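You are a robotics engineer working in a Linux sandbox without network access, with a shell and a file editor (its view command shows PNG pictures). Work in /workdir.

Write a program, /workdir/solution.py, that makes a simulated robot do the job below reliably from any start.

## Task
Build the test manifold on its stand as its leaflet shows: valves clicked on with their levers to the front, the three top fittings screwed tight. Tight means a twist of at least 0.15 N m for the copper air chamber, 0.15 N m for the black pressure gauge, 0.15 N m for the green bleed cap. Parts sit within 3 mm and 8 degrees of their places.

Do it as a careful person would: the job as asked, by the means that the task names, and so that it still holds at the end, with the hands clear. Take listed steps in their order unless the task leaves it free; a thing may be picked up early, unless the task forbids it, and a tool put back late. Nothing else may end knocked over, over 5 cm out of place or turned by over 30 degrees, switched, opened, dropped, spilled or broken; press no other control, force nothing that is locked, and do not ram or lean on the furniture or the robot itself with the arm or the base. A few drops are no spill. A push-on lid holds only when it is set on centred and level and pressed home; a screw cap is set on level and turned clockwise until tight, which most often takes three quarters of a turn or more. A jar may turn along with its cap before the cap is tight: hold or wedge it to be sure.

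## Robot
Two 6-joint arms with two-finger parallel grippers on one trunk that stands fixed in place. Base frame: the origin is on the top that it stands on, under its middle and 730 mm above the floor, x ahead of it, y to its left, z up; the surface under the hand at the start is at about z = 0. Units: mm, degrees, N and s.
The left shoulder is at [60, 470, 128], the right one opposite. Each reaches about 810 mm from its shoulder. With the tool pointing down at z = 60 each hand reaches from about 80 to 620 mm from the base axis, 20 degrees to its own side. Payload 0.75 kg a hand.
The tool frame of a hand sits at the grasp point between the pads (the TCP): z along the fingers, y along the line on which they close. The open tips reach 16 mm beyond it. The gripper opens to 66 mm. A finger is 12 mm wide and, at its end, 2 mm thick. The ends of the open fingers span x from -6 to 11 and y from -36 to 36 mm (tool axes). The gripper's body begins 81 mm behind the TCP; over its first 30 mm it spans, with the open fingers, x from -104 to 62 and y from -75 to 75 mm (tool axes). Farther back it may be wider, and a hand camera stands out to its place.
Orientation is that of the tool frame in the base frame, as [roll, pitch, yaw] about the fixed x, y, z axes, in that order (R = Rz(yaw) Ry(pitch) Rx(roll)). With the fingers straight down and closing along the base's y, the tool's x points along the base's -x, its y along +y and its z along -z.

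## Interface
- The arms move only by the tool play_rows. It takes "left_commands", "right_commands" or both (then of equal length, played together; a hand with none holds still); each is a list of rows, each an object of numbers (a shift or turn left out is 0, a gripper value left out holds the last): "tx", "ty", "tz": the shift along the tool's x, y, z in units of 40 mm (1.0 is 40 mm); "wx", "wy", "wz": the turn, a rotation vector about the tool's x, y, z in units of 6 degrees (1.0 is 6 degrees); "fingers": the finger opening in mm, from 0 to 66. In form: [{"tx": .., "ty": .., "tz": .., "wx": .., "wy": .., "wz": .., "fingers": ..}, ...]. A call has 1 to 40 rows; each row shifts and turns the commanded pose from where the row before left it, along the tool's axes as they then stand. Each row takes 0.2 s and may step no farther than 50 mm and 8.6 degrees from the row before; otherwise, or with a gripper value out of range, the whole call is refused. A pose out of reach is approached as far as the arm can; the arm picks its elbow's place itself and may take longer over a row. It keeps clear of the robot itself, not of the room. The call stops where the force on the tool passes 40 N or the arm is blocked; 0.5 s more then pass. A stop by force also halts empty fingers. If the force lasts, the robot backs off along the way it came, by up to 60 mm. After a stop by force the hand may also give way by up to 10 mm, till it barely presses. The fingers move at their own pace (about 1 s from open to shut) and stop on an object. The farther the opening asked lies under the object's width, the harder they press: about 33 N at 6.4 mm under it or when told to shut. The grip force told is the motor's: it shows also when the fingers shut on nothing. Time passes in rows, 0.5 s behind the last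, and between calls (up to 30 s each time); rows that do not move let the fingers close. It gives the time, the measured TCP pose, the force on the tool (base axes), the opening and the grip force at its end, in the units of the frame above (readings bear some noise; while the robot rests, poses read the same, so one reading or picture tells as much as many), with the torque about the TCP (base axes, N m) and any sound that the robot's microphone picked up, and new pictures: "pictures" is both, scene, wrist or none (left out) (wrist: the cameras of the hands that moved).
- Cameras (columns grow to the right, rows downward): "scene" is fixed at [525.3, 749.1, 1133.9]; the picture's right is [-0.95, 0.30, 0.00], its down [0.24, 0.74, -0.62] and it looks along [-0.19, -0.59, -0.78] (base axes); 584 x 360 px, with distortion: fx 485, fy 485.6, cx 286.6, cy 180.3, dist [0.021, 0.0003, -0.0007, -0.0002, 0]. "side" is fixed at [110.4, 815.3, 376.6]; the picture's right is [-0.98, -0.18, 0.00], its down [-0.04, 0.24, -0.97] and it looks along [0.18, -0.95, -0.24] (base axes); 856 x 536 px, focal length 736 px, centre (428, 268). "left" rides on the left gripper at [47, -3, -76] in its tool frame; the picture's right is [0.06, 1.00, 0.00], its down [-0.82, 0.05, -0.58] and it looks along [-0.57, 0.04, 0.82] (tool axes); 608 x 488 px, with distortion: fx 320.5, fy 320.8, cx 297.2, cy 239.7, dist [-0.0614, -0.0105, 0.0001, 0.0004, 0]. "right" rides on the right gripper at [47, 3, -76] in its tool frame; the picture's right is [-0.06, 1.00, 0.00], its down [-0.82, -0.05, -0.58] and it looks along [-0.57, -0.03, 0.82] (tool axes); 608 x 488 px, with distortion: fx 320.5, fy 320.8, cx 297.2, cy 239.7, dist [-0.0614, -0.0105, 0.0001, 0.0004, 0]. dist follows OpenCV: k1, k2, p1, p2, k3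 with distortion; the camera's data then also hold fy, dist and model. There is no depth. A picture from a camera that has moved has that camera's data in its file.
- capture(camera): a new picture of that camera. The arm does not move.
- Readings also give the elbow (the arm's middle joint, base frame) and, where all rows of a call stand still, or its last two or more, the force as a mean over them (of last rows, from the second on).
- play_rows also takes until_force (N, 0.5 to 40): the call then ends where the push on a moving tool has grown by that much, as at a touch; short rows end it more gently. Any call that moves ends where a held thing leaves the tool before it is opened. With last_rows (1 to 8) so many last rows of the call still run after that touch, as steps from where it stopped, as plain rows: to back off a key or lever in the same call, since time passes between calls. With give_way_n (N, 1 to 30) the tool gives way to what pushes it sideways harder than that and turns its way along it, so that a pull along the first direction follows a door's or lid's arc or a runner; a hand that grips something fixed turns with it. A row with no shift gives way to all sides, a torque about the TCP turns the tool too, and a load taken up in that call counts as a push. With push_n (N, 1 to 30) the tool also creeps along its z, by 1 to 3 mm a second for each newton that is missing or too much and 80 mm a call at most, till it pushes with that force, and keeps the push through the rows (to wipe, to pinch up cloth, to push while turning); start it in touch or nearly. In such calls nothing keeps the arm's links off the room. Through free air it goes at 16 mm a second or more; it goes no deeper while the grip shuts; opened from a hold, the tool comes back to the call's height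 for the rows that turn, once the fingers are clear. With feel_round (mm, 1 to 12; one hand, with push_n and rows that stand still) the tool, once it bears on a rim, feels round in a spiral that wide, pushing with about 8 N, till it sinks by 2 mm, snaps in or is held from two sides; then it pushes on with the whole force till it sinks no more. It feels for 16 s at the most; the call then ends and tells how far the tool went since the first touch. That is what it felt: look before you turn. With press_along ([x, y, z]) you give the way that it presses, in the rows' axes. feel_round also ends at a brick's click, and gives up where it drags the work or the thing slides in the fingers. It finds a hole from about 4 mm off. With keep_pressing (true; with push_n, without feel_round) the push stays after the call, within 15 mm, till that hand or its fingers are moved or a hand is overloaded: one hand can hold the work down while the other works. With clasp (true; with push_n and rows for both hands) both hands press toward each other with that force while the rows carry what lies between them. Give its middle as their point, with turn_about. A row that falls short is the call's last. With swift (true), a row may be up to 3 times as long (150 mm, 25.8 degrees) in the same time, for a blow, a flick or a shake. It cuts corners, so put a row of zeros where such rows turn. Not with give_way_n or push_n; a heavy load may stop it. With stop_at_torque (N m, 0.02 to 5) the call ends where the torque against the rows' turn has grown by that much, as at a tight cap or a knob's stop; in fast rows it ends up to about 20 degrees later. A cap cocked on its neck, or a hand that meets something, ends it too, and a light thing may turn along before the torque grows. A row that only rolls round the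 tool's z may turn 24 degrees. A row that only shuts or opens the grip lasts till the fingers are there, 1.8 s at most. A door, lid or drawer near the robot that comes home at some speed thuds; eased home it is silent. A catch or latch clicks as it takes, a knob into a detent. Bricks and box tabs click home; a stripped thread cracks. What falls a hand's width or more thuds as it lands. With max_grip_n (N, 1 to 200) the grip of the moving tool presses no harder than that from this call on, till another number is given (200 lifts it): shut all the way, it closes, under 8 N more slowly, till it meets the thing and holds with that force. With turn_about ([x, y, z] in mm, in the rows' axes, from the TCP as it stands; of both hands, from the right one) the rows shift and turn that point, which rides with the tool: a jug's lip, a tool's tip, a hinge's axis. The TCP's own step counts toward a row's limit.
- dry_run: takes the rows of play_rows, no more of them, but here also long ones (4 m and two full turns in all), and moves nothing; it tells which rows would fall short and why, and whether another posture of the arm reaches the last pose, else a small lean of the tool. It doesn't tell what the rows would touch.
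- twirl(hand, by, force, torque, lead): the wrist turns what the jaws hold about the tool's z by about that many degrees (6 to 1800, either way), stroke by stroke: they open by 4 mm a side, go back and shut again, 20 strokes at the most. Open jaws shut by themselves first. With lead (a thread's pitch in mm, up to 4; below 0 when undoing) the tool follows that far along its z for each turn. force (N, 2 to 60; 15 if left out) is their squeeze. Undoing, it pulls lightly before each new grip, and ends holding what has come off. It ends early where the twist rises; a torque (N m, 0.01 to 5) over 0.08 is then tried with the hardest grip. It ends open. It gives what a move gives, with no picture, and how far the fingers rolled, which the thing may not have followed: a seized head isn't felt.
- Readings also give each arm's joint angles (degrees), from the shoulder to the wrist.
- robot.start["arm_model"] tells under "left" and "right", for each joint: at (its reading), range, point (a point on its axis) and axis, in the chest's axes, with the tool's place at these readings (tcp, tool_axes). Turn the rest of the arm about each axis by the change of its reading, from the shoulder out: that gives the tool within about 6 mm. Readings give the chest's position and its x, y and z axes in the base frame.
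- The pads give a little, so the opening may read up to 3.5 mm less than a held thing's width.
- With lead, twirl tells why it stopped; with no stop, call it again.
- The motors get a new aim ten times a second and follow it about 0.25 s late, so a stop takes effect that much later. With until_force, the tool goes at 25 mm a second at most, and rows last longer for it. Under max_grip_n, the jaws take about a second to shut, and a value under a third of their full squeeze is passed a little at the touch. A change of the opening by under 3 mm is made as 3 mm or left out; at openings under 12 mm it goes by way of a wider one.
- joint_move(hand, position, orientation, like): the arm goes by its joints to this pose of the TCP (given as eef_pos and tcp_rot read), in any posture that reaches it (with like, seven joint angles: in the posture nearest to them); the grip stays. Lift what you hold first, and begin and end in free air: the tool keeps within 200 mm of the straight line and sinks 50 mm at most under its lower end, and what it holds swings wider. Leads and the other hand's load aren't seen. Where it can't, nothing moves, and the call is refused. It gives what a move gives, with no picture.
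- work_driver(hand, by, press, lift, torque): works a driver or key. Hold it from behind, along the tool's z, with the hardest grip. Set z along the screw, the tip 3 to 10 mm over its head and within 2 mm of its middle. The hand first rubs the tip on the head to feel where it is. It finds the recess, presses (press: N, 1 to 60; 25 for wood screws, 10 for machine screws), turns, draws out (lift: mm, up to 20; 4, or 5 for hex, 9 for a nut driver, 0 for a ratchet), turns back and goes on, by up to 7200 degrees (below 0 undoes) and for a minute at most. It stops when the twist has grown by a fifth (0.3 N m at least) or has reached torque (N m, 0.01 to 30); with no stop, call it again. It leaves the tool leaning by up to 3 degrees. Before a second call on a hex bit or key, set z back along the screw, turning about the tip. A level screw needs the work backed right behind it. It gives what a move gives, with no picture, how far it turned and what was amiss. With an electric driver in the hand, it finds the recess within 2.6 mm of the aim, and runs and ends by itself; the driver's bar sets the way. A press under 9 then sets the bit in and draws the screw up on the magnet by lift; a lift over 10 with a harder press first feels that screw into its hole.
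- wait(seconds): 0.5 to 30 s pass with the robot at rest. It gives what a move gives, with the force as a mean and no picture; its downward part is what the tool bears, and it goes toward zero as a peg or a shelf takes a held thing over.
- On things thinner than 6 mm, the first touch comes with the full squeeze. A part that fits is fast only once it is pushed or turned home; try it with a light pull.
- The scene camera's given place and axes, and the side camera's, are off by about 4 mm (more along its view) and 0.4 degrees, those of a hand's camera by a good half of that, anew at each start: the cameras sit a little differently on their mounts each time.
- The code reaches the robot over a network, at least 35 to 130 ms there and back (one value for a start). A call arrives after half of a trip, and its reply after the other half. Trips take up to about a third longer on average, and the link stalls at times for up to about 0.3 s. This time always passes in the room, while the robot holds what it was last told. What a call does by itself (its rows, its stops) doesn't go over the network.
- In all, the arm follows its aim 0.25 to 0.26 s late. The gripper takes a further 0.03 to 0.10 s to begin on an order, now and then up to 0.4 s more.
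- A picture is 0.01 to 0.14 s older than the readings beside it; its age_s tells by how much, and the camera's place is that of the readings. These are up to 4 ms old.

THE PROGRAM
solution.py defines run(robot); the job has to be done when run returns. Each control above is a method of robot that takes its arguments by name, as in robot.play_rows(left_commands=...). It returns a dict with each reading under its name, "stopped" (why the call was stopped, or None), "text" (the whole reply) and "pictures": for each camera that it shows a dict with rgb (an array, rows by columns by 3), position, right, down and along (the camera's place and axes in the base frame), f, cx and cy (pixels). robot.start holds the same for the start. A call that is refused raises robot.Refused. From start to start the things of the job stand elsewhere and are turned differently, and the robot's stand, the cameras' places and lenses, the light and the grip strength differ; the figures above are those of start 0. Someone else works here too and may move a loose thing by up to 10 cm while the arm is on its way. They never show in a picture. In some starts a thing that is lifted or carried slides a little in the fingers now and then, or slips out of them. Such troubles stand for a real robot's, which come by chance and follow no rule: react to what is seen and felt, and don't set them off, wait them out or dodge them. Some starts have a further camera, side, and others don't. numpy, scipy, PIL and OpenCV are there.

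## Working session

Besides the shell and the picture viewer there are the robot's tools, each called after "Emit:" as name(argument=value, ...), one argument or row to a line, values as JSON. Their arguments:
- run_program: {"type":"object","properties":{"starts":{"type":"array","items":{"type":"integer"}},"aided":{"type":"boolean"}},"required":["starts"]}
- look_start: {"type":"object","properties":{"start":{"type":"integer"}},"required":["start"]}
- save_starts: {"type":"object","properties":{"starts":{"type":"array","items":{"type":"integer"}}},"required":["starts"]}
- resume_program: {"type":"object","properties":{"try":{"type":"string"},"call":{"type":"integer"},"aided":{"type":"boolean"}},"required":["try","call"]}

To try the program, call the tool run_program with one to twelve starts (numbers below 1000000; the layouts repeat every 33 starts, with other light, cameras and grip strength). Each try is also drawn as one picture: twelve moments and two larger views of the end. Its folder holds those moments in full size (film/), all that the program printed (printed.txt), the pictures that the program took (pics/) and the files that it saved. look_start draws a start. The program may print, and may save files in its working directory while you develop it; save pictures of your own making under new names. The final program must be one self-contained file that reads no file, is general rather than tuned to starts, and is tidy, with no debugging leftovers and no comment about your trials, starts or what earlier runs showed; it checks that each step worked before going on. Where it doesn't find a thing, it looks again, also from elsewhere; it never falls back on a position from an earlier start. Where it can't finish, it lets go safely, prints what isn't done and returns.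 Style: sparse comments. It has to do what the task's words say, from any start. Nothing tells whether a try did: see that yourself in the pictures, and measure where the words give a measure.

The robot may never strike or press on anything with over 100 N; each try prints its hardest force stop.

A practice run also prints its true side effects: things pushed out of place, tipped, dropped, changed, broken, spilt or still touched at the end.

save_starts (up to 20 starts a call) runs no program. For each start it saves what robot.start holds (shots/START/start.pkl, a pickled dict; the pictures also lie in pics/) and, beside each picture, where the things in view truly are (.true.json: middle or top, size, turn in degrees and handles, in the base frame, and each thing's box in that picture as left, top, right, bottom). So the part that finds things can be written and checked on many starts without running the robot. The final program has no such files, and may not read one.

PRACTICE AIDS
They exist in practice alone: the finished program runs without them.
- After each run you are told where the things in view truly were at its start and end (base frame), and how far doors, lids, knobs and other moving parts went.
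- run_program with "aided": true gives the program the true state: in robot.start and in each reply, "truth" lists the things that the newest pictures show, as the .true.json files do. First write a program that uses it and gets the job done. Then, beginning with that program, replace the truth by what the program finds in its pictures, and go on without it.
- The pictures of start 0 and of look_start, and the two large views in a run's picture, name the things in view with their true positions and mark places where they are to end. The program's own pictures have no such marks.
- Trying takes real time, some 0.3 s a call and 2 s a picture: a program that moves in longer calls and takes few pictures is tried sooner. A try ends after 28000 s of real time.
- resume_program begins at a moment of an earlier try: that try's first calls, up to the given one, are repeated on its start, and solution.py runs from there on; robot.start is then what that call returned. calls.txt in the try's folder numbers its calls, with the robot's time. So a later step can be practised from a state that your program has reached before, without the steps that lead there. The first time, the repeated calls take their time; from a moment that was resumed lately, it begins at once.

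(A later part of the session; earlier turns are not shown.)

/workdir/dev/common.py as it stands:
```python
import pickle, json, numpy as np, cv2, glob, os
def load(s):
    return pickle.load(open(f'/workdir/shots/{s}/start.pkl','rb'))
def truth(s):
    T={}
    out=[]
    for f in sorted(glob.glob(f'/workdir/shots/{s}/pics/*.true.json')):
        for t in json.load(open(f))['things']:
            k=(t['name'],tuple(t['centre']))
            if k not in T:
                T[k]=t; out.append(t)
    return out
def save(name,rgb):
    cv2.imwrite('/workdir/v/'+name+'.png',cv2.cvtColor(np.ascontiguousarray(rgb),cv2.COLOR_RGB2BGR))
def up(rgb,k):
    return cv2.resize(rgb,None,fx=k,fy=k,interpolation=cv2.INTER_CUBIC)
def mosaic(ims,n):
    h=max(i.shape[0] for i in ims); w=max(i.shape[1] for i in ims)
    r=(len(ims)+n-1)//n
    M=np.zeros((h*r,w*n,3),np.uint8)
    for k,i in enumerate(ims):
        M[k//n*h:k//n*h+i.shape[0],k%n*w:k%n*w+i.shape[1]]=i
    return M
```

View /workdir/v/m0.png

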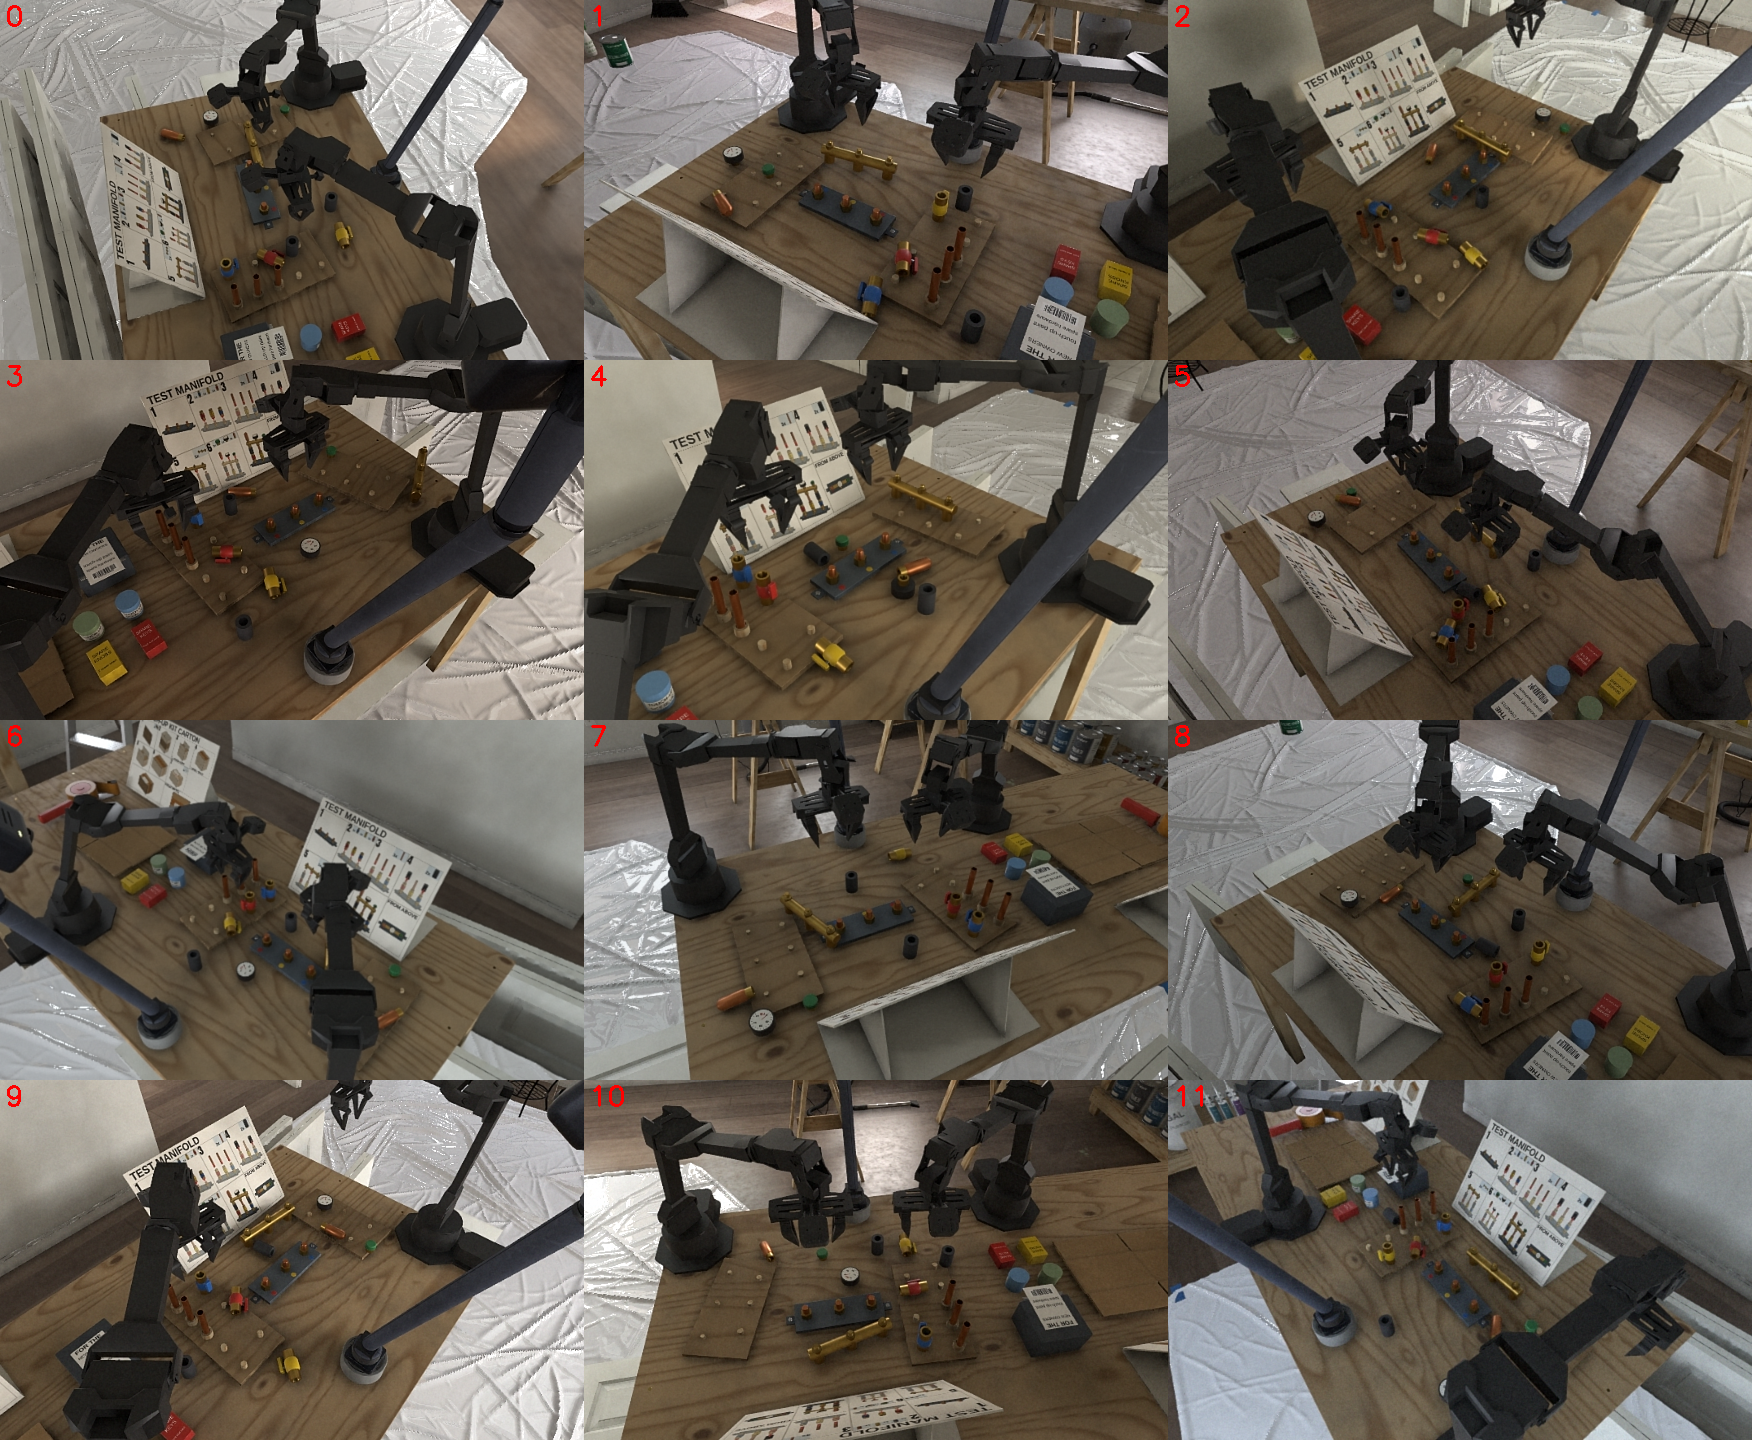

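View /workdir/v/m1.png

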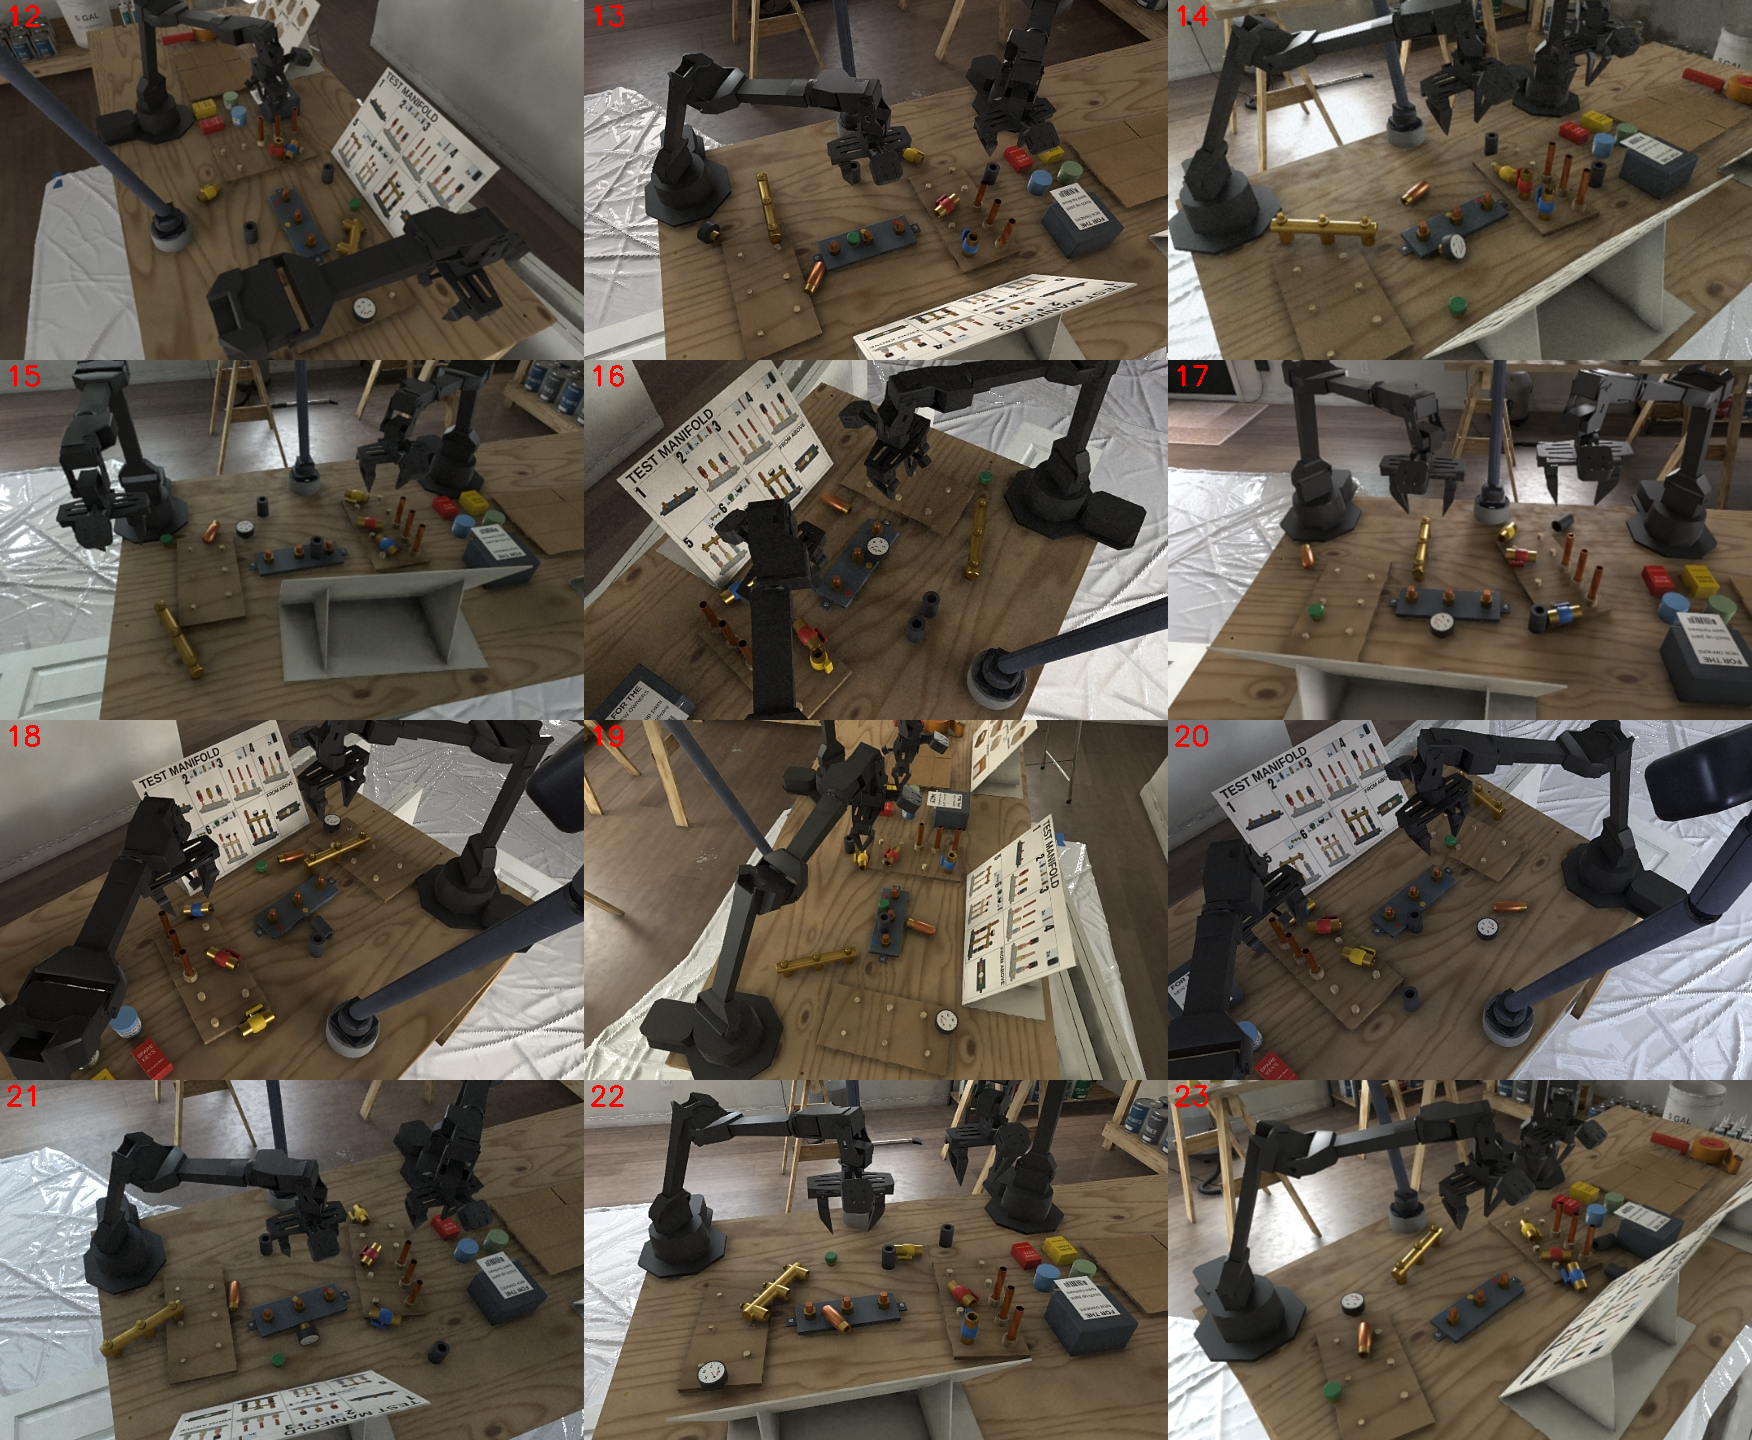

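View /workdir/v/m2.png

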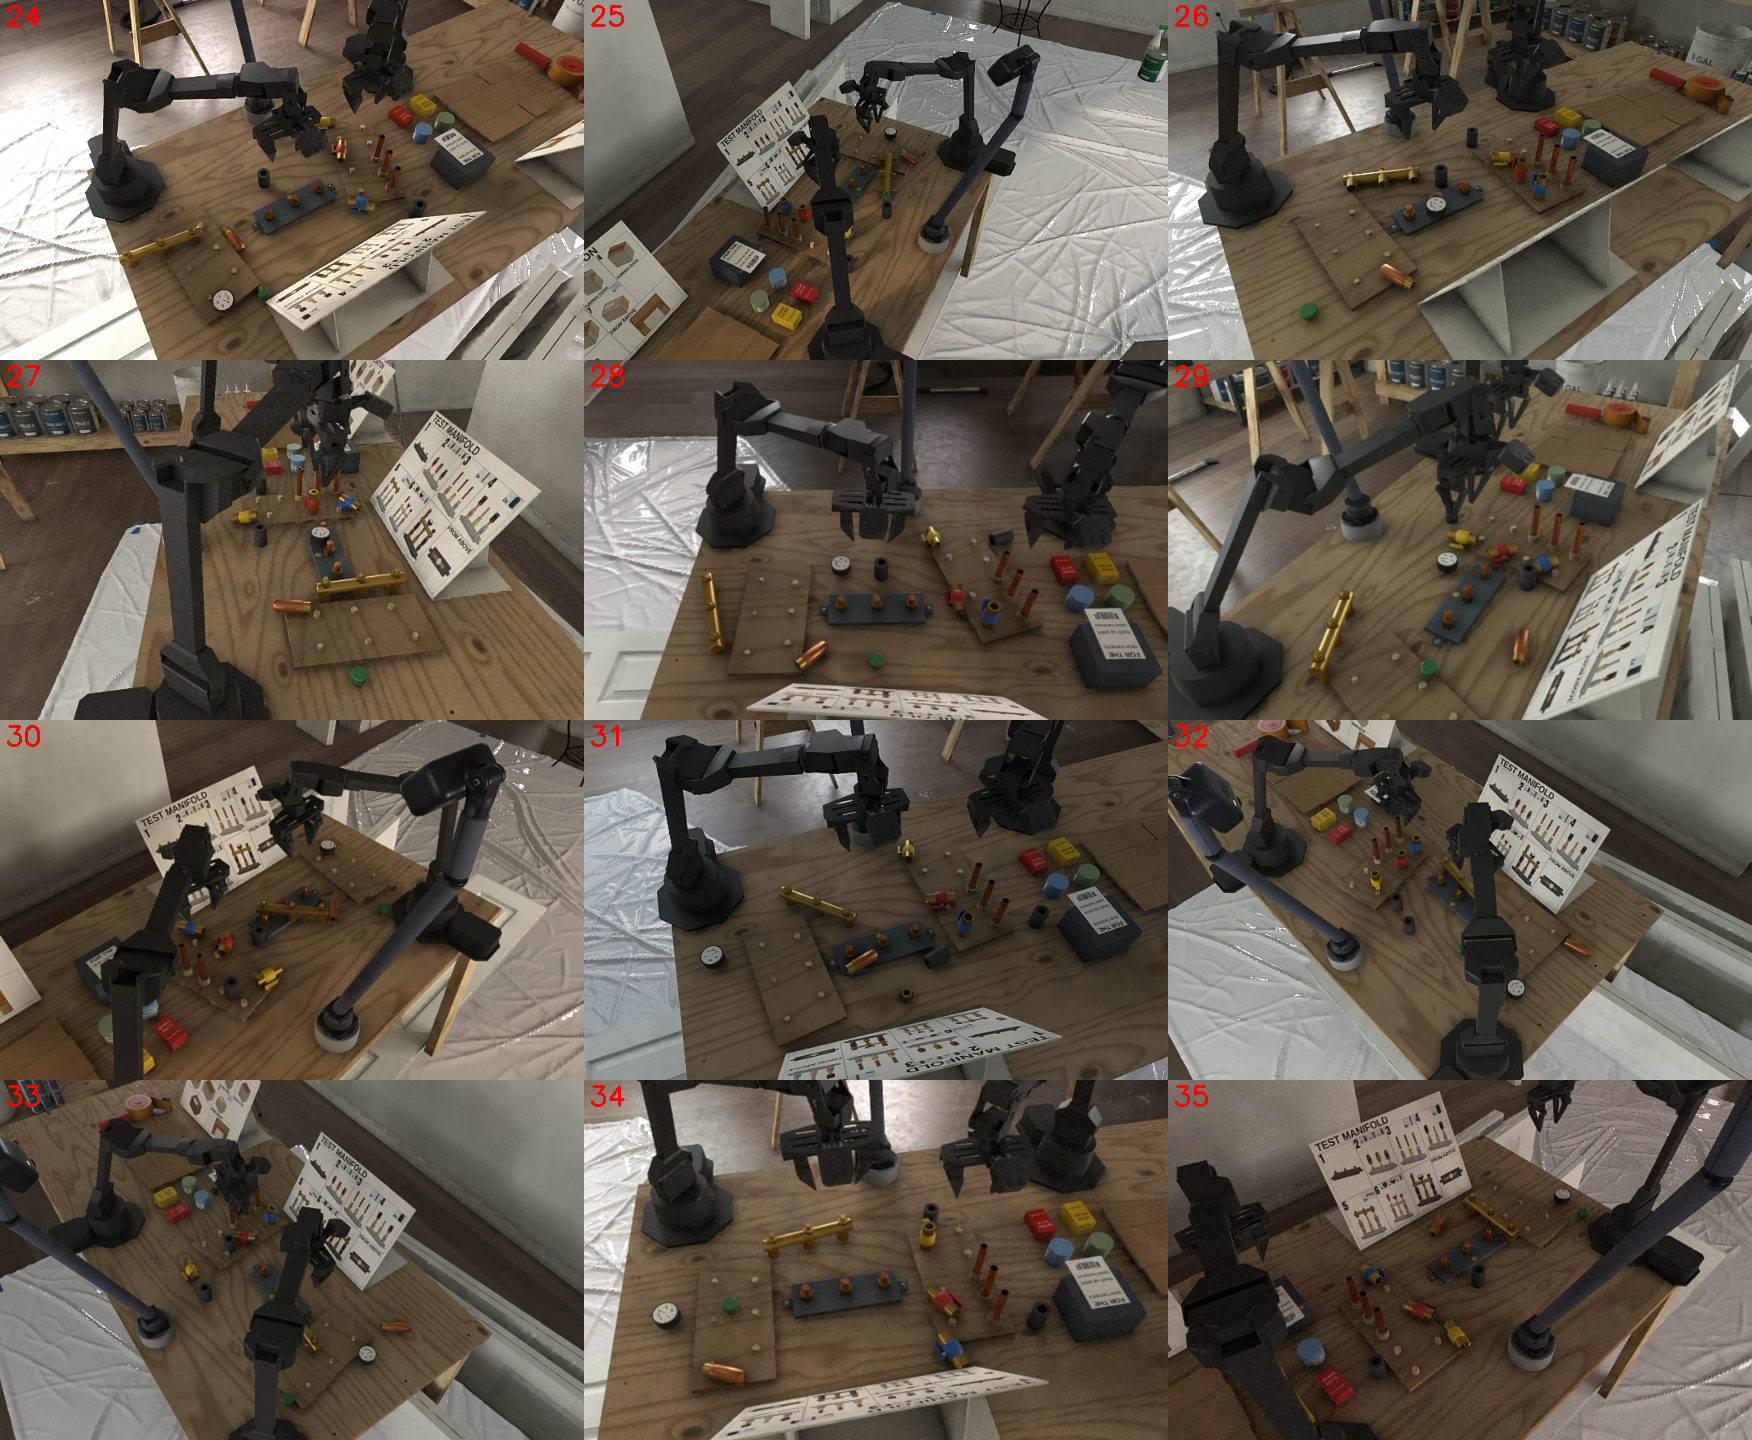

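```bash
cd /workdir/dev; python3 -c "
from common import *
ab={'black pressure gauge':'G','blue shut-off valve':'Vb','red shut-off valve':'Vr','yellow shut-off valve':'Vy','brass header':'H','copper air chamber':'A','foam pipe sleeve':'S','green bleed cap':'C'}
names=set()
for s in range(33):
    T=truth(s)
    for t in T: names.add(t['name'])
    print(s,' '.join('%s(%d,%d,%d|%d,%d)'%(ab[t['name']],*t['centre'],t['yaw'],t['tilt']) for t in sorted([t for t in T if t['name'] in ab],key=lambda t:ab[t['name']])))
print(names)
for s in range(33):
    T=truth(s)
    print(s,[(t['name'][:6],*map(int,t['centre'][:2]),int(t['yaw'])) for t in T if 'board' in t['name'] or 'stand' in t['name'] or 'feeder' in t['name']],[t['tilt'] for t in T if t['name']=='copper pipe'])
"
```

```text
0 A(561,-380,14|143,90) C(186,-380,14|79,0) G(430,-406,19|121,0) H(332,-225,44|87,0) S(174,25,27|79,0) S(325,137,39|22,0) Vb(495,155,47|-81,0) Vr(381,143,26|-135,90) Vy(174,132,14|-6,90)
1 A(505,-382,25|156,90) C(363,-371,26|59,0) G(362,-492,19|14,0) H(215,-199,38|-78,4) S(498,218,27|128,0) S(199,82,27|0,0) Vb(535,30,18|-45,77) Vr(428,52,26|116,90) Vy(268,53,47|-90,0)
2 A(445,-98,14|30,90) C(198,-448,14|63,0) G(282,-455,19|-151,0) H(349,-214,44|178,0) S(181,288,27|-119,0) S(221,-46,27|-141,0) Vb(408,145,20|-44,77) Vr(237,123,26|-67,90) Vy(128,105,22|-99,87)
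3 A(523,-125,14|-127,90) C(496,-431,26|142,0) G(241,-145,19|68,0) H(267,-568,32|-54,0) S(155,103,27|58,0) S(488,-67,27|172,0) Vb(482,37,47|-84,0) Vr(348,29,26|144,90) Vy(216,-18,18|-148,102)
4 A(265,-261,14|-19,90) C(439,-210,14|101,0) G(242,-198,19|-123,180) H(408,-454,44|-178,0) S(176,-192,27|-20,0) S(450,-142,16|-94,90) Vb(477,27,47|-86,0) Vr(402,21,47|-86,0) Vy(207,29,19|137,78)
5 A(369,-540,13|37,90) C(347,-558,14|-170,0) G(488,-510,19|40,0) H(158,-183,32|90,0) S(100,-5,27|68,0) S(302,-34,25|-3,69) Vb(424,38,26|122,90) Vr(368,11,47|-89,0) Vy(269,22,26|165,90)
6 A(383,-396,25|73,90) C(510,-330,26|-172,0) G(247,-42,19|-162,0) H(384,-212,38|-143,6) S(455,-15,27|-26,0) S(180,85,27|-178,0) Vb(486,103,47|-97,0) Vr(411,112,47|-97,0) Vy(337,105,26|-38,90)
7 A(454,-441,19|-16,100) C(526,-299,14|-47,0) G(536,-400,19|-109,0) H(318,-235,44|-157,0) S(221,-83,27|-138,0) S(487,-39,27|78,0) Vb(496,129,47|-79,0) Vr(423,114,47|-79,0) Vy(145,104,14|176,90)
8 A(368,-368,14|-85,90) C(171,-255,14|-168,0) G(476,-412,31|-56,0) H(201,-197,32|-176,0) S(316,-41,16|-169,90) S(195,-41,27|-116,0) Vb(473,52,26|-175,90) Vr(378,49,47|-103,0) Vy(256,77,47|-103,0)
9 A(289,-284,26|-8,90) C(172,-300,26|-72,0) G(375,-354,31|70,0) H(453,-177,32|-96,0) S(289,273,27|-115,0) S(404,-105,16|99,90) Vb(418,103,47|-90,0) Vr(328,74,26|-137,90) Vy(120,119,14|55,90)
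10 A(133,-266,18|124,98) C(170,-115,14|89,0) G(270,-50,19|45,0) H(452,-74,32|-75,0) S(172,41,27|141,0) S(257,215,39|80,0) Vb(483,88,47|-93,0) Vr(331,103,26|-177,90) Vy(177,128,14|85,90)
11 A(318,-248,14|134,90) C(387,-302,26|97,0) G(131,-309,19|32,0) H(424,-115,32|94,0) S(319,266,16|5,90) S(101,-84,27|-178,0) Vb(413,104,47|-90,0) Vr(306,91,26|-37,90) Vy(213,104,47|-90,0)
12 A(193,-210,14|4,90) C(473,-103,14|-128,0) G(335,-381,31|-15,0) H(389,-231,23|-128,101) S(454,21,27|138,0) S(181,-88,27|-67,0) Vb(390,154,26|139,90) Vr(350,151,47|-90,0) Vy(120,99,14|113,90)
13 A(411,-229,18|65,98) C(354,-121,26|-87,0) G(227,-427,25|-49,90) H(204,-287,39|179,5) S(289,273,27|140,0) S(165,-58,27|157,0) Vb(461,115,47|-88,0) Vr(337,118,26|-157,90) Vy(147,114,14|125,90)
14 A(232,-110,14|-70,90) C(534,-212,14|145,0) G(420,-147,21|144,55) H(258,-326,44|52,0) S(430,259,27|11,0) S(189,143,27|-117,0) Vb(448,70,47|-98,0) Vr(373,81,47|-98,0) Vy(310,99,26|96,90)
15 A(185,-305,25|63,90) C(182,-426,14|113,0) G(193,-214,19|-80,0) H(504,-399,32|-158,0) S(314,-46,39|-43,0) S(106,-151,27|77,0) Vb(332,148,26|107,90) Vr(237,131,26|153,90) Vy(121,130,26|-42,90)
16 A(487,-195,14|176,90) C(219,-443,14|156,0) G(328,-121,31|-178,0) H(161,-264,32|109,0) S(173,-68,27|168,0) S(172,-6,27|97,0) Vb(529,107,22|-17,90) Vr(342,110,25|-103,85) Vy(285,148,47|-101,0)
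17 A(237,-446,14|-153,90) C(422,-356,26|-178,0) G(437,-97,19|16,0) H(197,-169,32|2,0) S(48,192,16|45,90) S(407,94,27|117,0) Vb(386,144,27|-162,90) Vr(217,70,26|-5,90) Vy(118,35,23|-123,96)
18 A(440,-238,14|70,90) C(462,-149,14|-157,0) G(444,-396,31|-109,0) H(352,-321,44|-101,0) S(183,-82,27|142,0) S(214,-130,16|82,90) Vb(447,53,21|-29,69) Vr(296,90,26|-71,90) Vy(143,131,17|171,90)
19 A(448,-100,14|166,90) C(336,-57,26|29,0) G(528,-360,31|-76,0) H(200,-261,32|-156,0) S(187,165,27|-84,0) S(348,-123,39|105,0) Vb(503,122,47|-91,0) Vr(326,139,28|162,90) Vy(234,117,14|-168,90)
20 A(172,-224,14|-135,90) C(411,-275,26|37,0) G(165,-132,19|-24,0) H(472,-460,32|-9,0) S(173,104,27|127,0) S(302,-37,27|-89,0) Vb(527,123,20|0,89) Vr(449,107,26|-40,90) Vy(330,106,26|-68,90)
21 A(273,-229,14|71,90) C(470,-182,14|56,0) G(432,-98,25|-94,90) H(300,-449,39|105,5) S(577,160,27|65,0) S(160,-109,27|-162,0) Vb(458,87,22|-34,84) Vr(282,131,26|-144,90) Vy(148,168,19|-132,103)
22 A(390,-119,26|160,90) C(181,-104,14|90,0) G(497,-352,31|163,0) H(277,-240,24|-35,86) S(215,34,27|76,0) S(158,201,27|165,0) Vb(479,137,47|-99,0) Vr(370,170,26|111,90) Vy(190,91,14|-12,90)
23 A(281,-336,26|-37,90) C(344,-444,26|69,0) G(185,-298,19|-166,0) H(149,-86,32|109,0) S(521,213,16|-95,90) S(430,298,16|-17,90) Vb(459,123,20|-67,77) Vr(378,157,26|134,90) Vy(278,189,26|58,90)
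24 A(368,-281,13|98,90) C(530,-281,15|-97,90) G(509,-372,31|173,0) H(307,-442,44|83,0) S(552,174,27|149,0) S(250,-124,27|150,0) Vb(462,57,23|-49,87) Vr(279,117,26|-129,90) Vy(154,150,14|-30,90)
25 A(231,-321,25|72,90) C(221,-93,14|-98,0) G(366,-424,19|128,0) H(272,-203,22|113,87) S(188,-31,27|87,0) S(192,228,27|-30,0) Vb(492,132,47|-89,0) Vr(417,131,47|-89,0) Vy(269,126,27|4,90)
26 A(499,-274,25|114,90) C(472,-443,14|147,0) G(388,-113,31|-7,1) H(190,-157,14|67,90) S(190,136,27|-27,0) S(288,-36,27|79,0) Vb(472,133,47|-92,0) Vr(397,136,47|-92,0) Vy(324,148,26|-40,90)
27 A(240,-263,25|-102,90) C(335,-438,14|69,0) G(344,-48,31|34,0) H(398,-225,32|-178,0) S(196,-9,27|5,0) S(219,250,27|12,0) Vb(460,102,27|-152,90) Vr(349,94,47|-90,0) Vy(163,95,20|131,77)
28 A(480,-228,18|-174,99) C(497,-95,14|44,0) G(247,-174,19|21,0) H(375,-457,32|-161,0) S(148,246,16|19,90) S(260,-76,27|123,0) Vb(401,155,47|-73,0) Vr(349,94,22|-85,86) Vy(154,60,19|-121,103)
29 A(509,-149,14|-75,90) C(391,-289,26|-150,0) G(271,-24,19|-19,0) H(190,-311,39|116,5) S(180,153,27|42,0) S(450,22,27|83,0) Vb(459,80,26|146,90) Vr(367,69,26|-44,90) Vy(258,72,22|-82,90)
30 A(262,-290,14|124,90) C(164,-383,14|129,0) G(452,-468,31|-52,0) H(323,-179,44|-140,0) S(329,-57,29|34,7) S(241,107,39|-14,0) Vb(481,48,22|-64,90) Vr(374,27,26|17,96) Vy(210,14,26|172,90)
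31 A(389,-151,26|-76,90) C(492,-87,14|-16,180) G(267,-461,19|-112,0) H(212,-204,32|47,0) S(431,14,16|14,90) S(421,282,27|-37,0) Vb(386,100,47|-87,0) Vr(298,85,26|-16,90) Vy(115,69,18|-149,101)
32 A(482,-448,14|104,90) C(242,-225,14|-148,0) G(252,-412,19|163,0) H(397,-63,44|81,0) S(210,23,27|101,0) S(182,-64,27|-57,0) Vb(388,135,47|-80,0) Vr(315,122,47|-80,0) Vy(207,112,47|-30,0)
{'black pressure gauge', 'red key box', 'fittings peg board', 'label feeder', 'green touch-up pot', 'copper pipe', 'owners label', 'brass header', 'blue shut-off valve', 'green bleed cap', 'pipe peg board', 'blue touch-up pot', 'leaflet', 'yellow shut-off valve', 'red shut-off valve', 'foam pipe sleeve', 'copper air chamber'}
0 [('pipe p', 391, 181, -81), ('fittin', 333, -322, -79)] [0, 0, 0]
1 [('pipe p', 370, 95, -90), ('fittin', 378, -366, -91)] [0, 0, 0]
2 [('label ', 446, 385, -90)] [0, 0, 0]
3 [('pipe p', 380, 69, -84)] [0, 0, 0]
4 [('pipe p', 376, 61, -86), ('fittin', 348, -445, -82)] [0, 0, 0]
5 [('pipe p', 344, 53, -89), ('fittin', 315, -421, -82)] [0, 0, 0]
6 [('pipe p', 393, 157, -97), ('fittin', 378, -339, -88)] [0, 0, 0]
7 [('pipe p', 391, 151, -79), ('fittin', 368, -340, -89)] [0, 0, 0]
8 [('pipe p', 364, 95, -103), ('fittin', 359, -460, -84)] [0, 0, 0]
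9 [('pipe p', 320, 145, -90), ('fittin', 313, -342, -92)] [0, 0, 0]
10 [('pipe p', 387, 135, -93), ('fittin', 291, -347, -105)] [0, 0, 0]
11 [('pipe p', 314, 146, -90), ('fittin', 325, -364, -86)] [0, 0, 0]
12 [('pipe p', 327, 193, -90), ('fittin', 320, -326, -90)] [0, 0, 0]
13 [('pipe p', 360, 153, -88)] [0, 0, 0]
14 [('pipe p', 356, 126, -98)] [0, 0, 0]
15 [('pipe p', 250, 164, -90), ('fittin', 320, -325, -90)] [0, 0, 0]
16 [('pipe p', 393, 171, -101), ('fittin', 370, -325, -90)] [0, 0, 0]
17 [('pipe p', 246, 133, -68), ('fittin', 375, -320, -92)] [0, 0, 0]
18 [('pipe p', 303, 133, -101), ('label ', 446, 335, -90)] [0, 0, 0]
19 [('pipe p', 405, 165, -91)] [0, 0, 0]
20 [('pipe p', 367, 154, -89)] [0, 0, 0]
21 [('pipe p', 318, 161, -106)] [0, 0, 0]
22 [('pipe p', 388, 194, -99)] [0, 0, 0]
23 [('pipe p', 311, 197, -105)] [0, 0, 0]
24 [('pipe p', 337, 162, -109)] [0, 0, 0]
25 [('pipe p', 393, 173, -89), ('fittin', 363, -314, -88)] [0, 0, 0]
26 [('pipe p', 375, 179, -92), ('fittin', 356, -312, -86)] [0, 0, 0]
27 [('pipe p', 325, 136, -90)] [0, 0, 0]
28 [('pipe p', 295, 166, -73)] [0, 0, 0]
29 [('pipe p', 397, 129, -97)] [0, 0, 0]
30 [('pipe p', 328, 91, -78)] [0, 0, 0]
31 [('pipe p', 286, 137, -87)] [0, 0, 0]
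32 [('pipe p', 284, 159, -80), ('fittin', 370, -325, -90)] [0, 0, 0]
```

```bash
cd /workdir; cat > solution.py <<'E'
import numpy as np, pickle, os, sys, time
from scipy.spatial.transform import Rotation as Rot
def pose(r,h):
    return np.array(r[h+'_eef_pos'],float), Rot.from_euler('xyz',r[h+'_tcp_rot'],degrees=True).as_matrix()
DOWN=np.diag([-1.,1,-1])
def rz(a): return Rot.from_euler('z',a,degrees=True).as_matrix()
def ry(a): return Rot.from_euler('y',a,degrees=True).as_matrix()
def rows(p0,R0,p1,R1,step=30,ang=7):
    w=Rot.from_matrix(R0.T@R1).as_rotvec(degrees=True)
    n=int(max(1,np.ceil(np.linalg.norm(p1-p0)/step),np.ceil(np.linalg.norm(w)/ang)))
    out=[];R=R0.copy();dR=Rot.from_rotvec(w/n,degrees=True).as_matrix()
    for i in range(n):
        t=R.T@(p1-p0)/n/40
        out.append(dict(tx=t[0],ty=t[1],tz=t[2],wx=w[0]/n/6,wy=w[1]/n/6,wz=w[2]/n/6));R=R@dR
    return out
def run(robot):
    print(os.getcwd(),os.listdir('.'),os.path.exists('/workdir/dev'),os.cpu_count(),[a for a in dir(robot) if a[0]!='_'])
    log=[]
    r=robot.start
    cmd={h:pose(r,h) for h in('left','right')}
    def go(h,p,R,pic='none',**k):
        nonlocal r
        p=np.array(p,float)
        rw=rows(*cmd[h],p,R)
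        t=time.time()
        r=robot.play_rows(**{h+'_commands':rw},pictures=pic,**k)
        cmd[h]=(p,R)
        q,Q=pose(r,h)
        print(h,p,'err',(q-p).round(1),Rot.from_matrix(Q@R.T).as_rotvec(degrees=True).round(1),'F',r[h+'_ft_force'],r['stopped'],r['time'],round(time.time()-t,2))
        log.append((h,p,R,r))
    h='left'
    go(h,cmd[h][0],cmd[h][1]); print(r['text']); print(list(r))
    go(h,cmd[h][0],cmd[h][1])
    go(h,cmd[h][0]+[0,0,10],cmd[h][1])
    go(h,cmd[h][0]+[0,0,-10],cmd[h][1])
    go(h,cmd[h][0]+[0,0,10],cmd[h][1])
    go(h,cmd[h][0]+[0,0,-10],cmd[h][1])
    for i in range(6): go(h,cmd[h][0]+[2,0,0],cmd[h][1])
    for i in range(6): go(h,cmd[h][0]+[-2,0,0],cmd[h][1])
    for i in range(6): go(h,cmd[h][0]+[0,2,0],cmd[h][1])
    for i in range(6): go(h,cmd[h][0]+[0,-2,0],cmd[h][1])
    for i in range(6): go(h,cmd[h][0]+[0,0,2],cmd[h][1])
    for i in range(6): go(h,cmd[h][0]+[0,0,-2],cmd[h][1])
    print(robot.dry_run(left_commands=[dict(tz=-20)])['text'])
    go('right',[250,-400,250],DOWN,'wrist')
    print(r['text'])
    go('left',[350,-60,200],DOWN,'both')
    go('left',[350,-60,110],DOWN,'wrist')
    go('left',[350,-60,110],rz(-60)@DOWN,'wrist')
    go('left',[350,-60,200],DOWN)
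    go('left',[200,132,200],DOWN,'wrist')
    go('left',[180,132,70],DOWN,'wrist')
    go('left',[180,132,200],DOWN)
    go('left',[380,140,150],DOWN,'wrist')
    go('left',[480,160,150],DOWN,'wrist')
    go('left',[300,300,250],DOWN)
    go('right',[430,-406,100],DOWN,'wrist')
    go('right',[540,-380,80],DOWN,'wrist')
    go('right',[430,-380,180],DOWN)
    go('right',[340,-225,140],DOWN,'wrist')
    go('right',[340,-225,140],rz(90)@DOWN,'wrist')
    pickle.dump(log,open('log.pkl','wb'))
E
```

```text
(no output)
```

Emit:
run_program(
  starts=[0],
  aided=true,
)

```text
start 0: the program ran to its end; ended at 65 s after 59 calls; force stops 0; side effects: none; picture: runs/003_start0/film.png
truly, at the start (base frame, mm): copper pipe middle [498.0, 239.0, 62.0], turned -81.0 degrees; copper pipe middle [443.0, 230.0, 62.0], turned -81.0 degrees; copper pipe middle [388.0, 221.0, 62.0], turned -81.0 degrees; foam pipe sleeve middle [174.0, 25.0, 27.0], turned 79.0 degrees; foam pipe sleeve middle [325.0, 137.0, 39.0], turned 22.0 degrees; brass header middle [332.0, -225.0, 44.0], turned 87.0 degrees; red shut-off valve middle [381.0, 143.0, 26.0], turned -135.0 degrees; yellow shut-off valve middle [174.0, 132.0, 14.0], turned -6.0 degrees; blue shut-off valve middle [495.0, 155.0, 47.0], turned -81.0 degrees; copper air chamber middle [561.0, -380.0, 14.0], turned 143.0 degrees; black pressure gauge middle [430.0, -406.0, 19.0], turned 121.0 degrees; green bleed cap middle [186.0, -380.0, 14.0], turned 79.0 degrees; pipe peg board middle [391.0, 181.0, 15.0], turned -81.0 degrees; fittings peg board middle [333.0, -322.0, 11.0], turned -79.0 degrees; blue touch-up pot middle [355.0, 375.0, 24.0], turned -90.0 degrees; owners label middle [470.0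, 385.0, 75.0], turned -90.0 degrees
truly, at the end (base frame, mm): copper pipe middle [498.0, 239.0, 62.0], turned -81.0 degrees; copper pipe middle [443.0, 230.0, 62.0], turned -81.0 degrees; copper pipe middle [388.0, 221.0, 62.0], turned -81.0 degrees; foam pipe sleeve middle [174.0, 25.0, 27.0], turned 79.0 degrees; foam pipe sleeve middle [325.0, 137.0, 39.0], turned 22.0 degrees; brass header middle [332.0, -225.0, 44.0], turned 87.0 degrees; red shut-off valve middle [381.0, 143.0, 26.0], turned -135.0 degrees; yellow shut-off valve middle [174.0, 132.0, 14.0], turned -6.0 degrees; blue shut-off valve middle [495.0, 155.0, 47.0], turned -81.0 degrees; copper air chamber middle [561.0, -380.0, 14.0], turned 143.0 degrees; black pressure gauge middle [430.0, -406.0, 19.0], turned 121.0 degrees; green bleed cap middle [186.0, -380.0, 14.0], turned 79.0 degrees; fittings peg board middle [333.0, -322.0, 11.0], turned -79.0 degrees; blue touch-up pot middle [355.0, 375.0, 24.0], turned -90.0 degrees; red key box middle [260.0, 375.0, 15.0], turned -87.0 degrees; owners label middle [470.0, 385.0, 75.0], turned -90.0 degrees
1 -0.2  0. ] F [2.3, -1.6, 2.2] None 32.2 0.5
left hand would fall short: row 1 (row 1: joint 5 at its end (1 is at the shoulder); short by 697.0 mm and 0.0 degrees; no clear posture reaches the last pose from here)
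right [ 250. -400.  250.] err [-0.9  0.9  0.8] [ 1.  -0.3 -0.1] F [1.9, 1.3, 1.2] None 34.9 3.83
time: 34.9
left_eef_pos: [321.3, 151.4, 251.0]
left_tcp_rot: [179.1, -0.6, 179.6]
left_ft_force: [1.3, -1.3, 1.3]
left_ft_torque: [0.06, 0.0, -0.02]
left_finger_gap: 66.1
left_finger_force: 0.1
left_joint angles: [50.7, 11.6, 0.0, 70.6, -0.1, 99.0, 50.2]
left_elbow: [135.2, 378.0, 410.1]
right_eef_pos: [249.1, -399.1, 250.8]
right_tcp_rot: [179.0, 0.3, 179.9]
right_ft_force: [1.9, 1.3, 1.2]
right_ft_torque: [0.03, -0.07, 0.01]
right_finger_gap: 66.1
right_finger_force: 0.1
right_joint angles: [19.7, -30.0, 0.0, 113.7, 0.9, 95.7, 19.9]
right_elbow: [-32.8, -503.0, 418.0]
right joints allow a turn about the tool's z of: [150.0, -190.0]
chest position: [0.0, 0.1, 128.0]
chest axes: [[1.0, 0.0, 0.0], [0.0, 1.0, 0.0], [0.0, 0.0, 1.0]]
left [350. -60. 200.] err [-10.9  80.5  16.1] [ 0.9  0.3 -0.2] F [-2.3, 3.3, -1.1] None 36.7 3.13
left [350. -60. 110.] err [-9.3 79.2  9.3] [ 1.4  0.6 -0.1] F [3.2, -5.4, -0.1] None 38.1 1.48
left [350. -60. 110.] err [-9.7 80.7  9.7] [1.5 0.5 0.5] F [3.2, -3.3, -0.6] None 40.5 2.92
left [350. -60. 200.] err [-11.6  80.7  13.6] [ 1.2  0.6 -0.3] F [-1.1, 2.6, -0.8] None 42.9 1.51
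left [200. 132. 200.] err [-9.5 78.4 22.5] [ 0.1 -0.1  0. ] F [1.9, -1.8, 0.9] None 45.3 3.12
left [180. 132.  70.] err [-10.2  79.1  25.1] [-0.5 -0.4 -0.1] F [1.5, 0.4, 2.0] None 46.9 1.53
left [180. 132. 200.] err [-13.   82.5  14.9] [ 1.1  0.3 -0.2] F [-0.1, 0.4, -1.6] None 48.5 0.96
left [380. 140. 150.] err [-16.6  79.5  20.3] [ 0.5  0.6 -0. ] F [-3.2, 2.5, 0.3] None 50.4 2.2
left [480. 160. 150.] err [-15.1  77.6  19.8] [0.2 0.6 0.1] F [-3.0, 2.3, -2.2] None 51.8 2.23
left [300. 300. 250.] err [-7.5 77.2 21. ] [-0.2  0.  -0.1] F [0.8, -1.1, 1.8] None 54.2 1.34
right [ 430. -406.  100.] err [-6.8  2.6 -2.6] [ 1.   0.7 -0. ] F [-2.4, 0.1, -0.3] None 56.4 3.02
right [ 540. -380.   80.] err [-3.2 -1.3 -1.9] [ 1.1  0.6 -0. ] F [-4.2, -1.4, -0.7] None 57.8 1.46
right [ 430. -380.  180.] err [ 2.7 -0.5 -5.3] [ 0.9  0.3 -0.1] F [3.7, 0.6, 1.0] None 59.4 0.97
right [ 340. -225.  140.] err [-0.5 -1.5  4.5] [ 0.8 -0.5  0.1] F [0.4, -0.6, 0.6] None 61.3 1.96
right [ 340. -225.  140.] err [ 0.  -2.   1.6] [ 0.3 -0.3 -0.8] F [0.8, 0.5, 0.7] None 64.5 3.17
```

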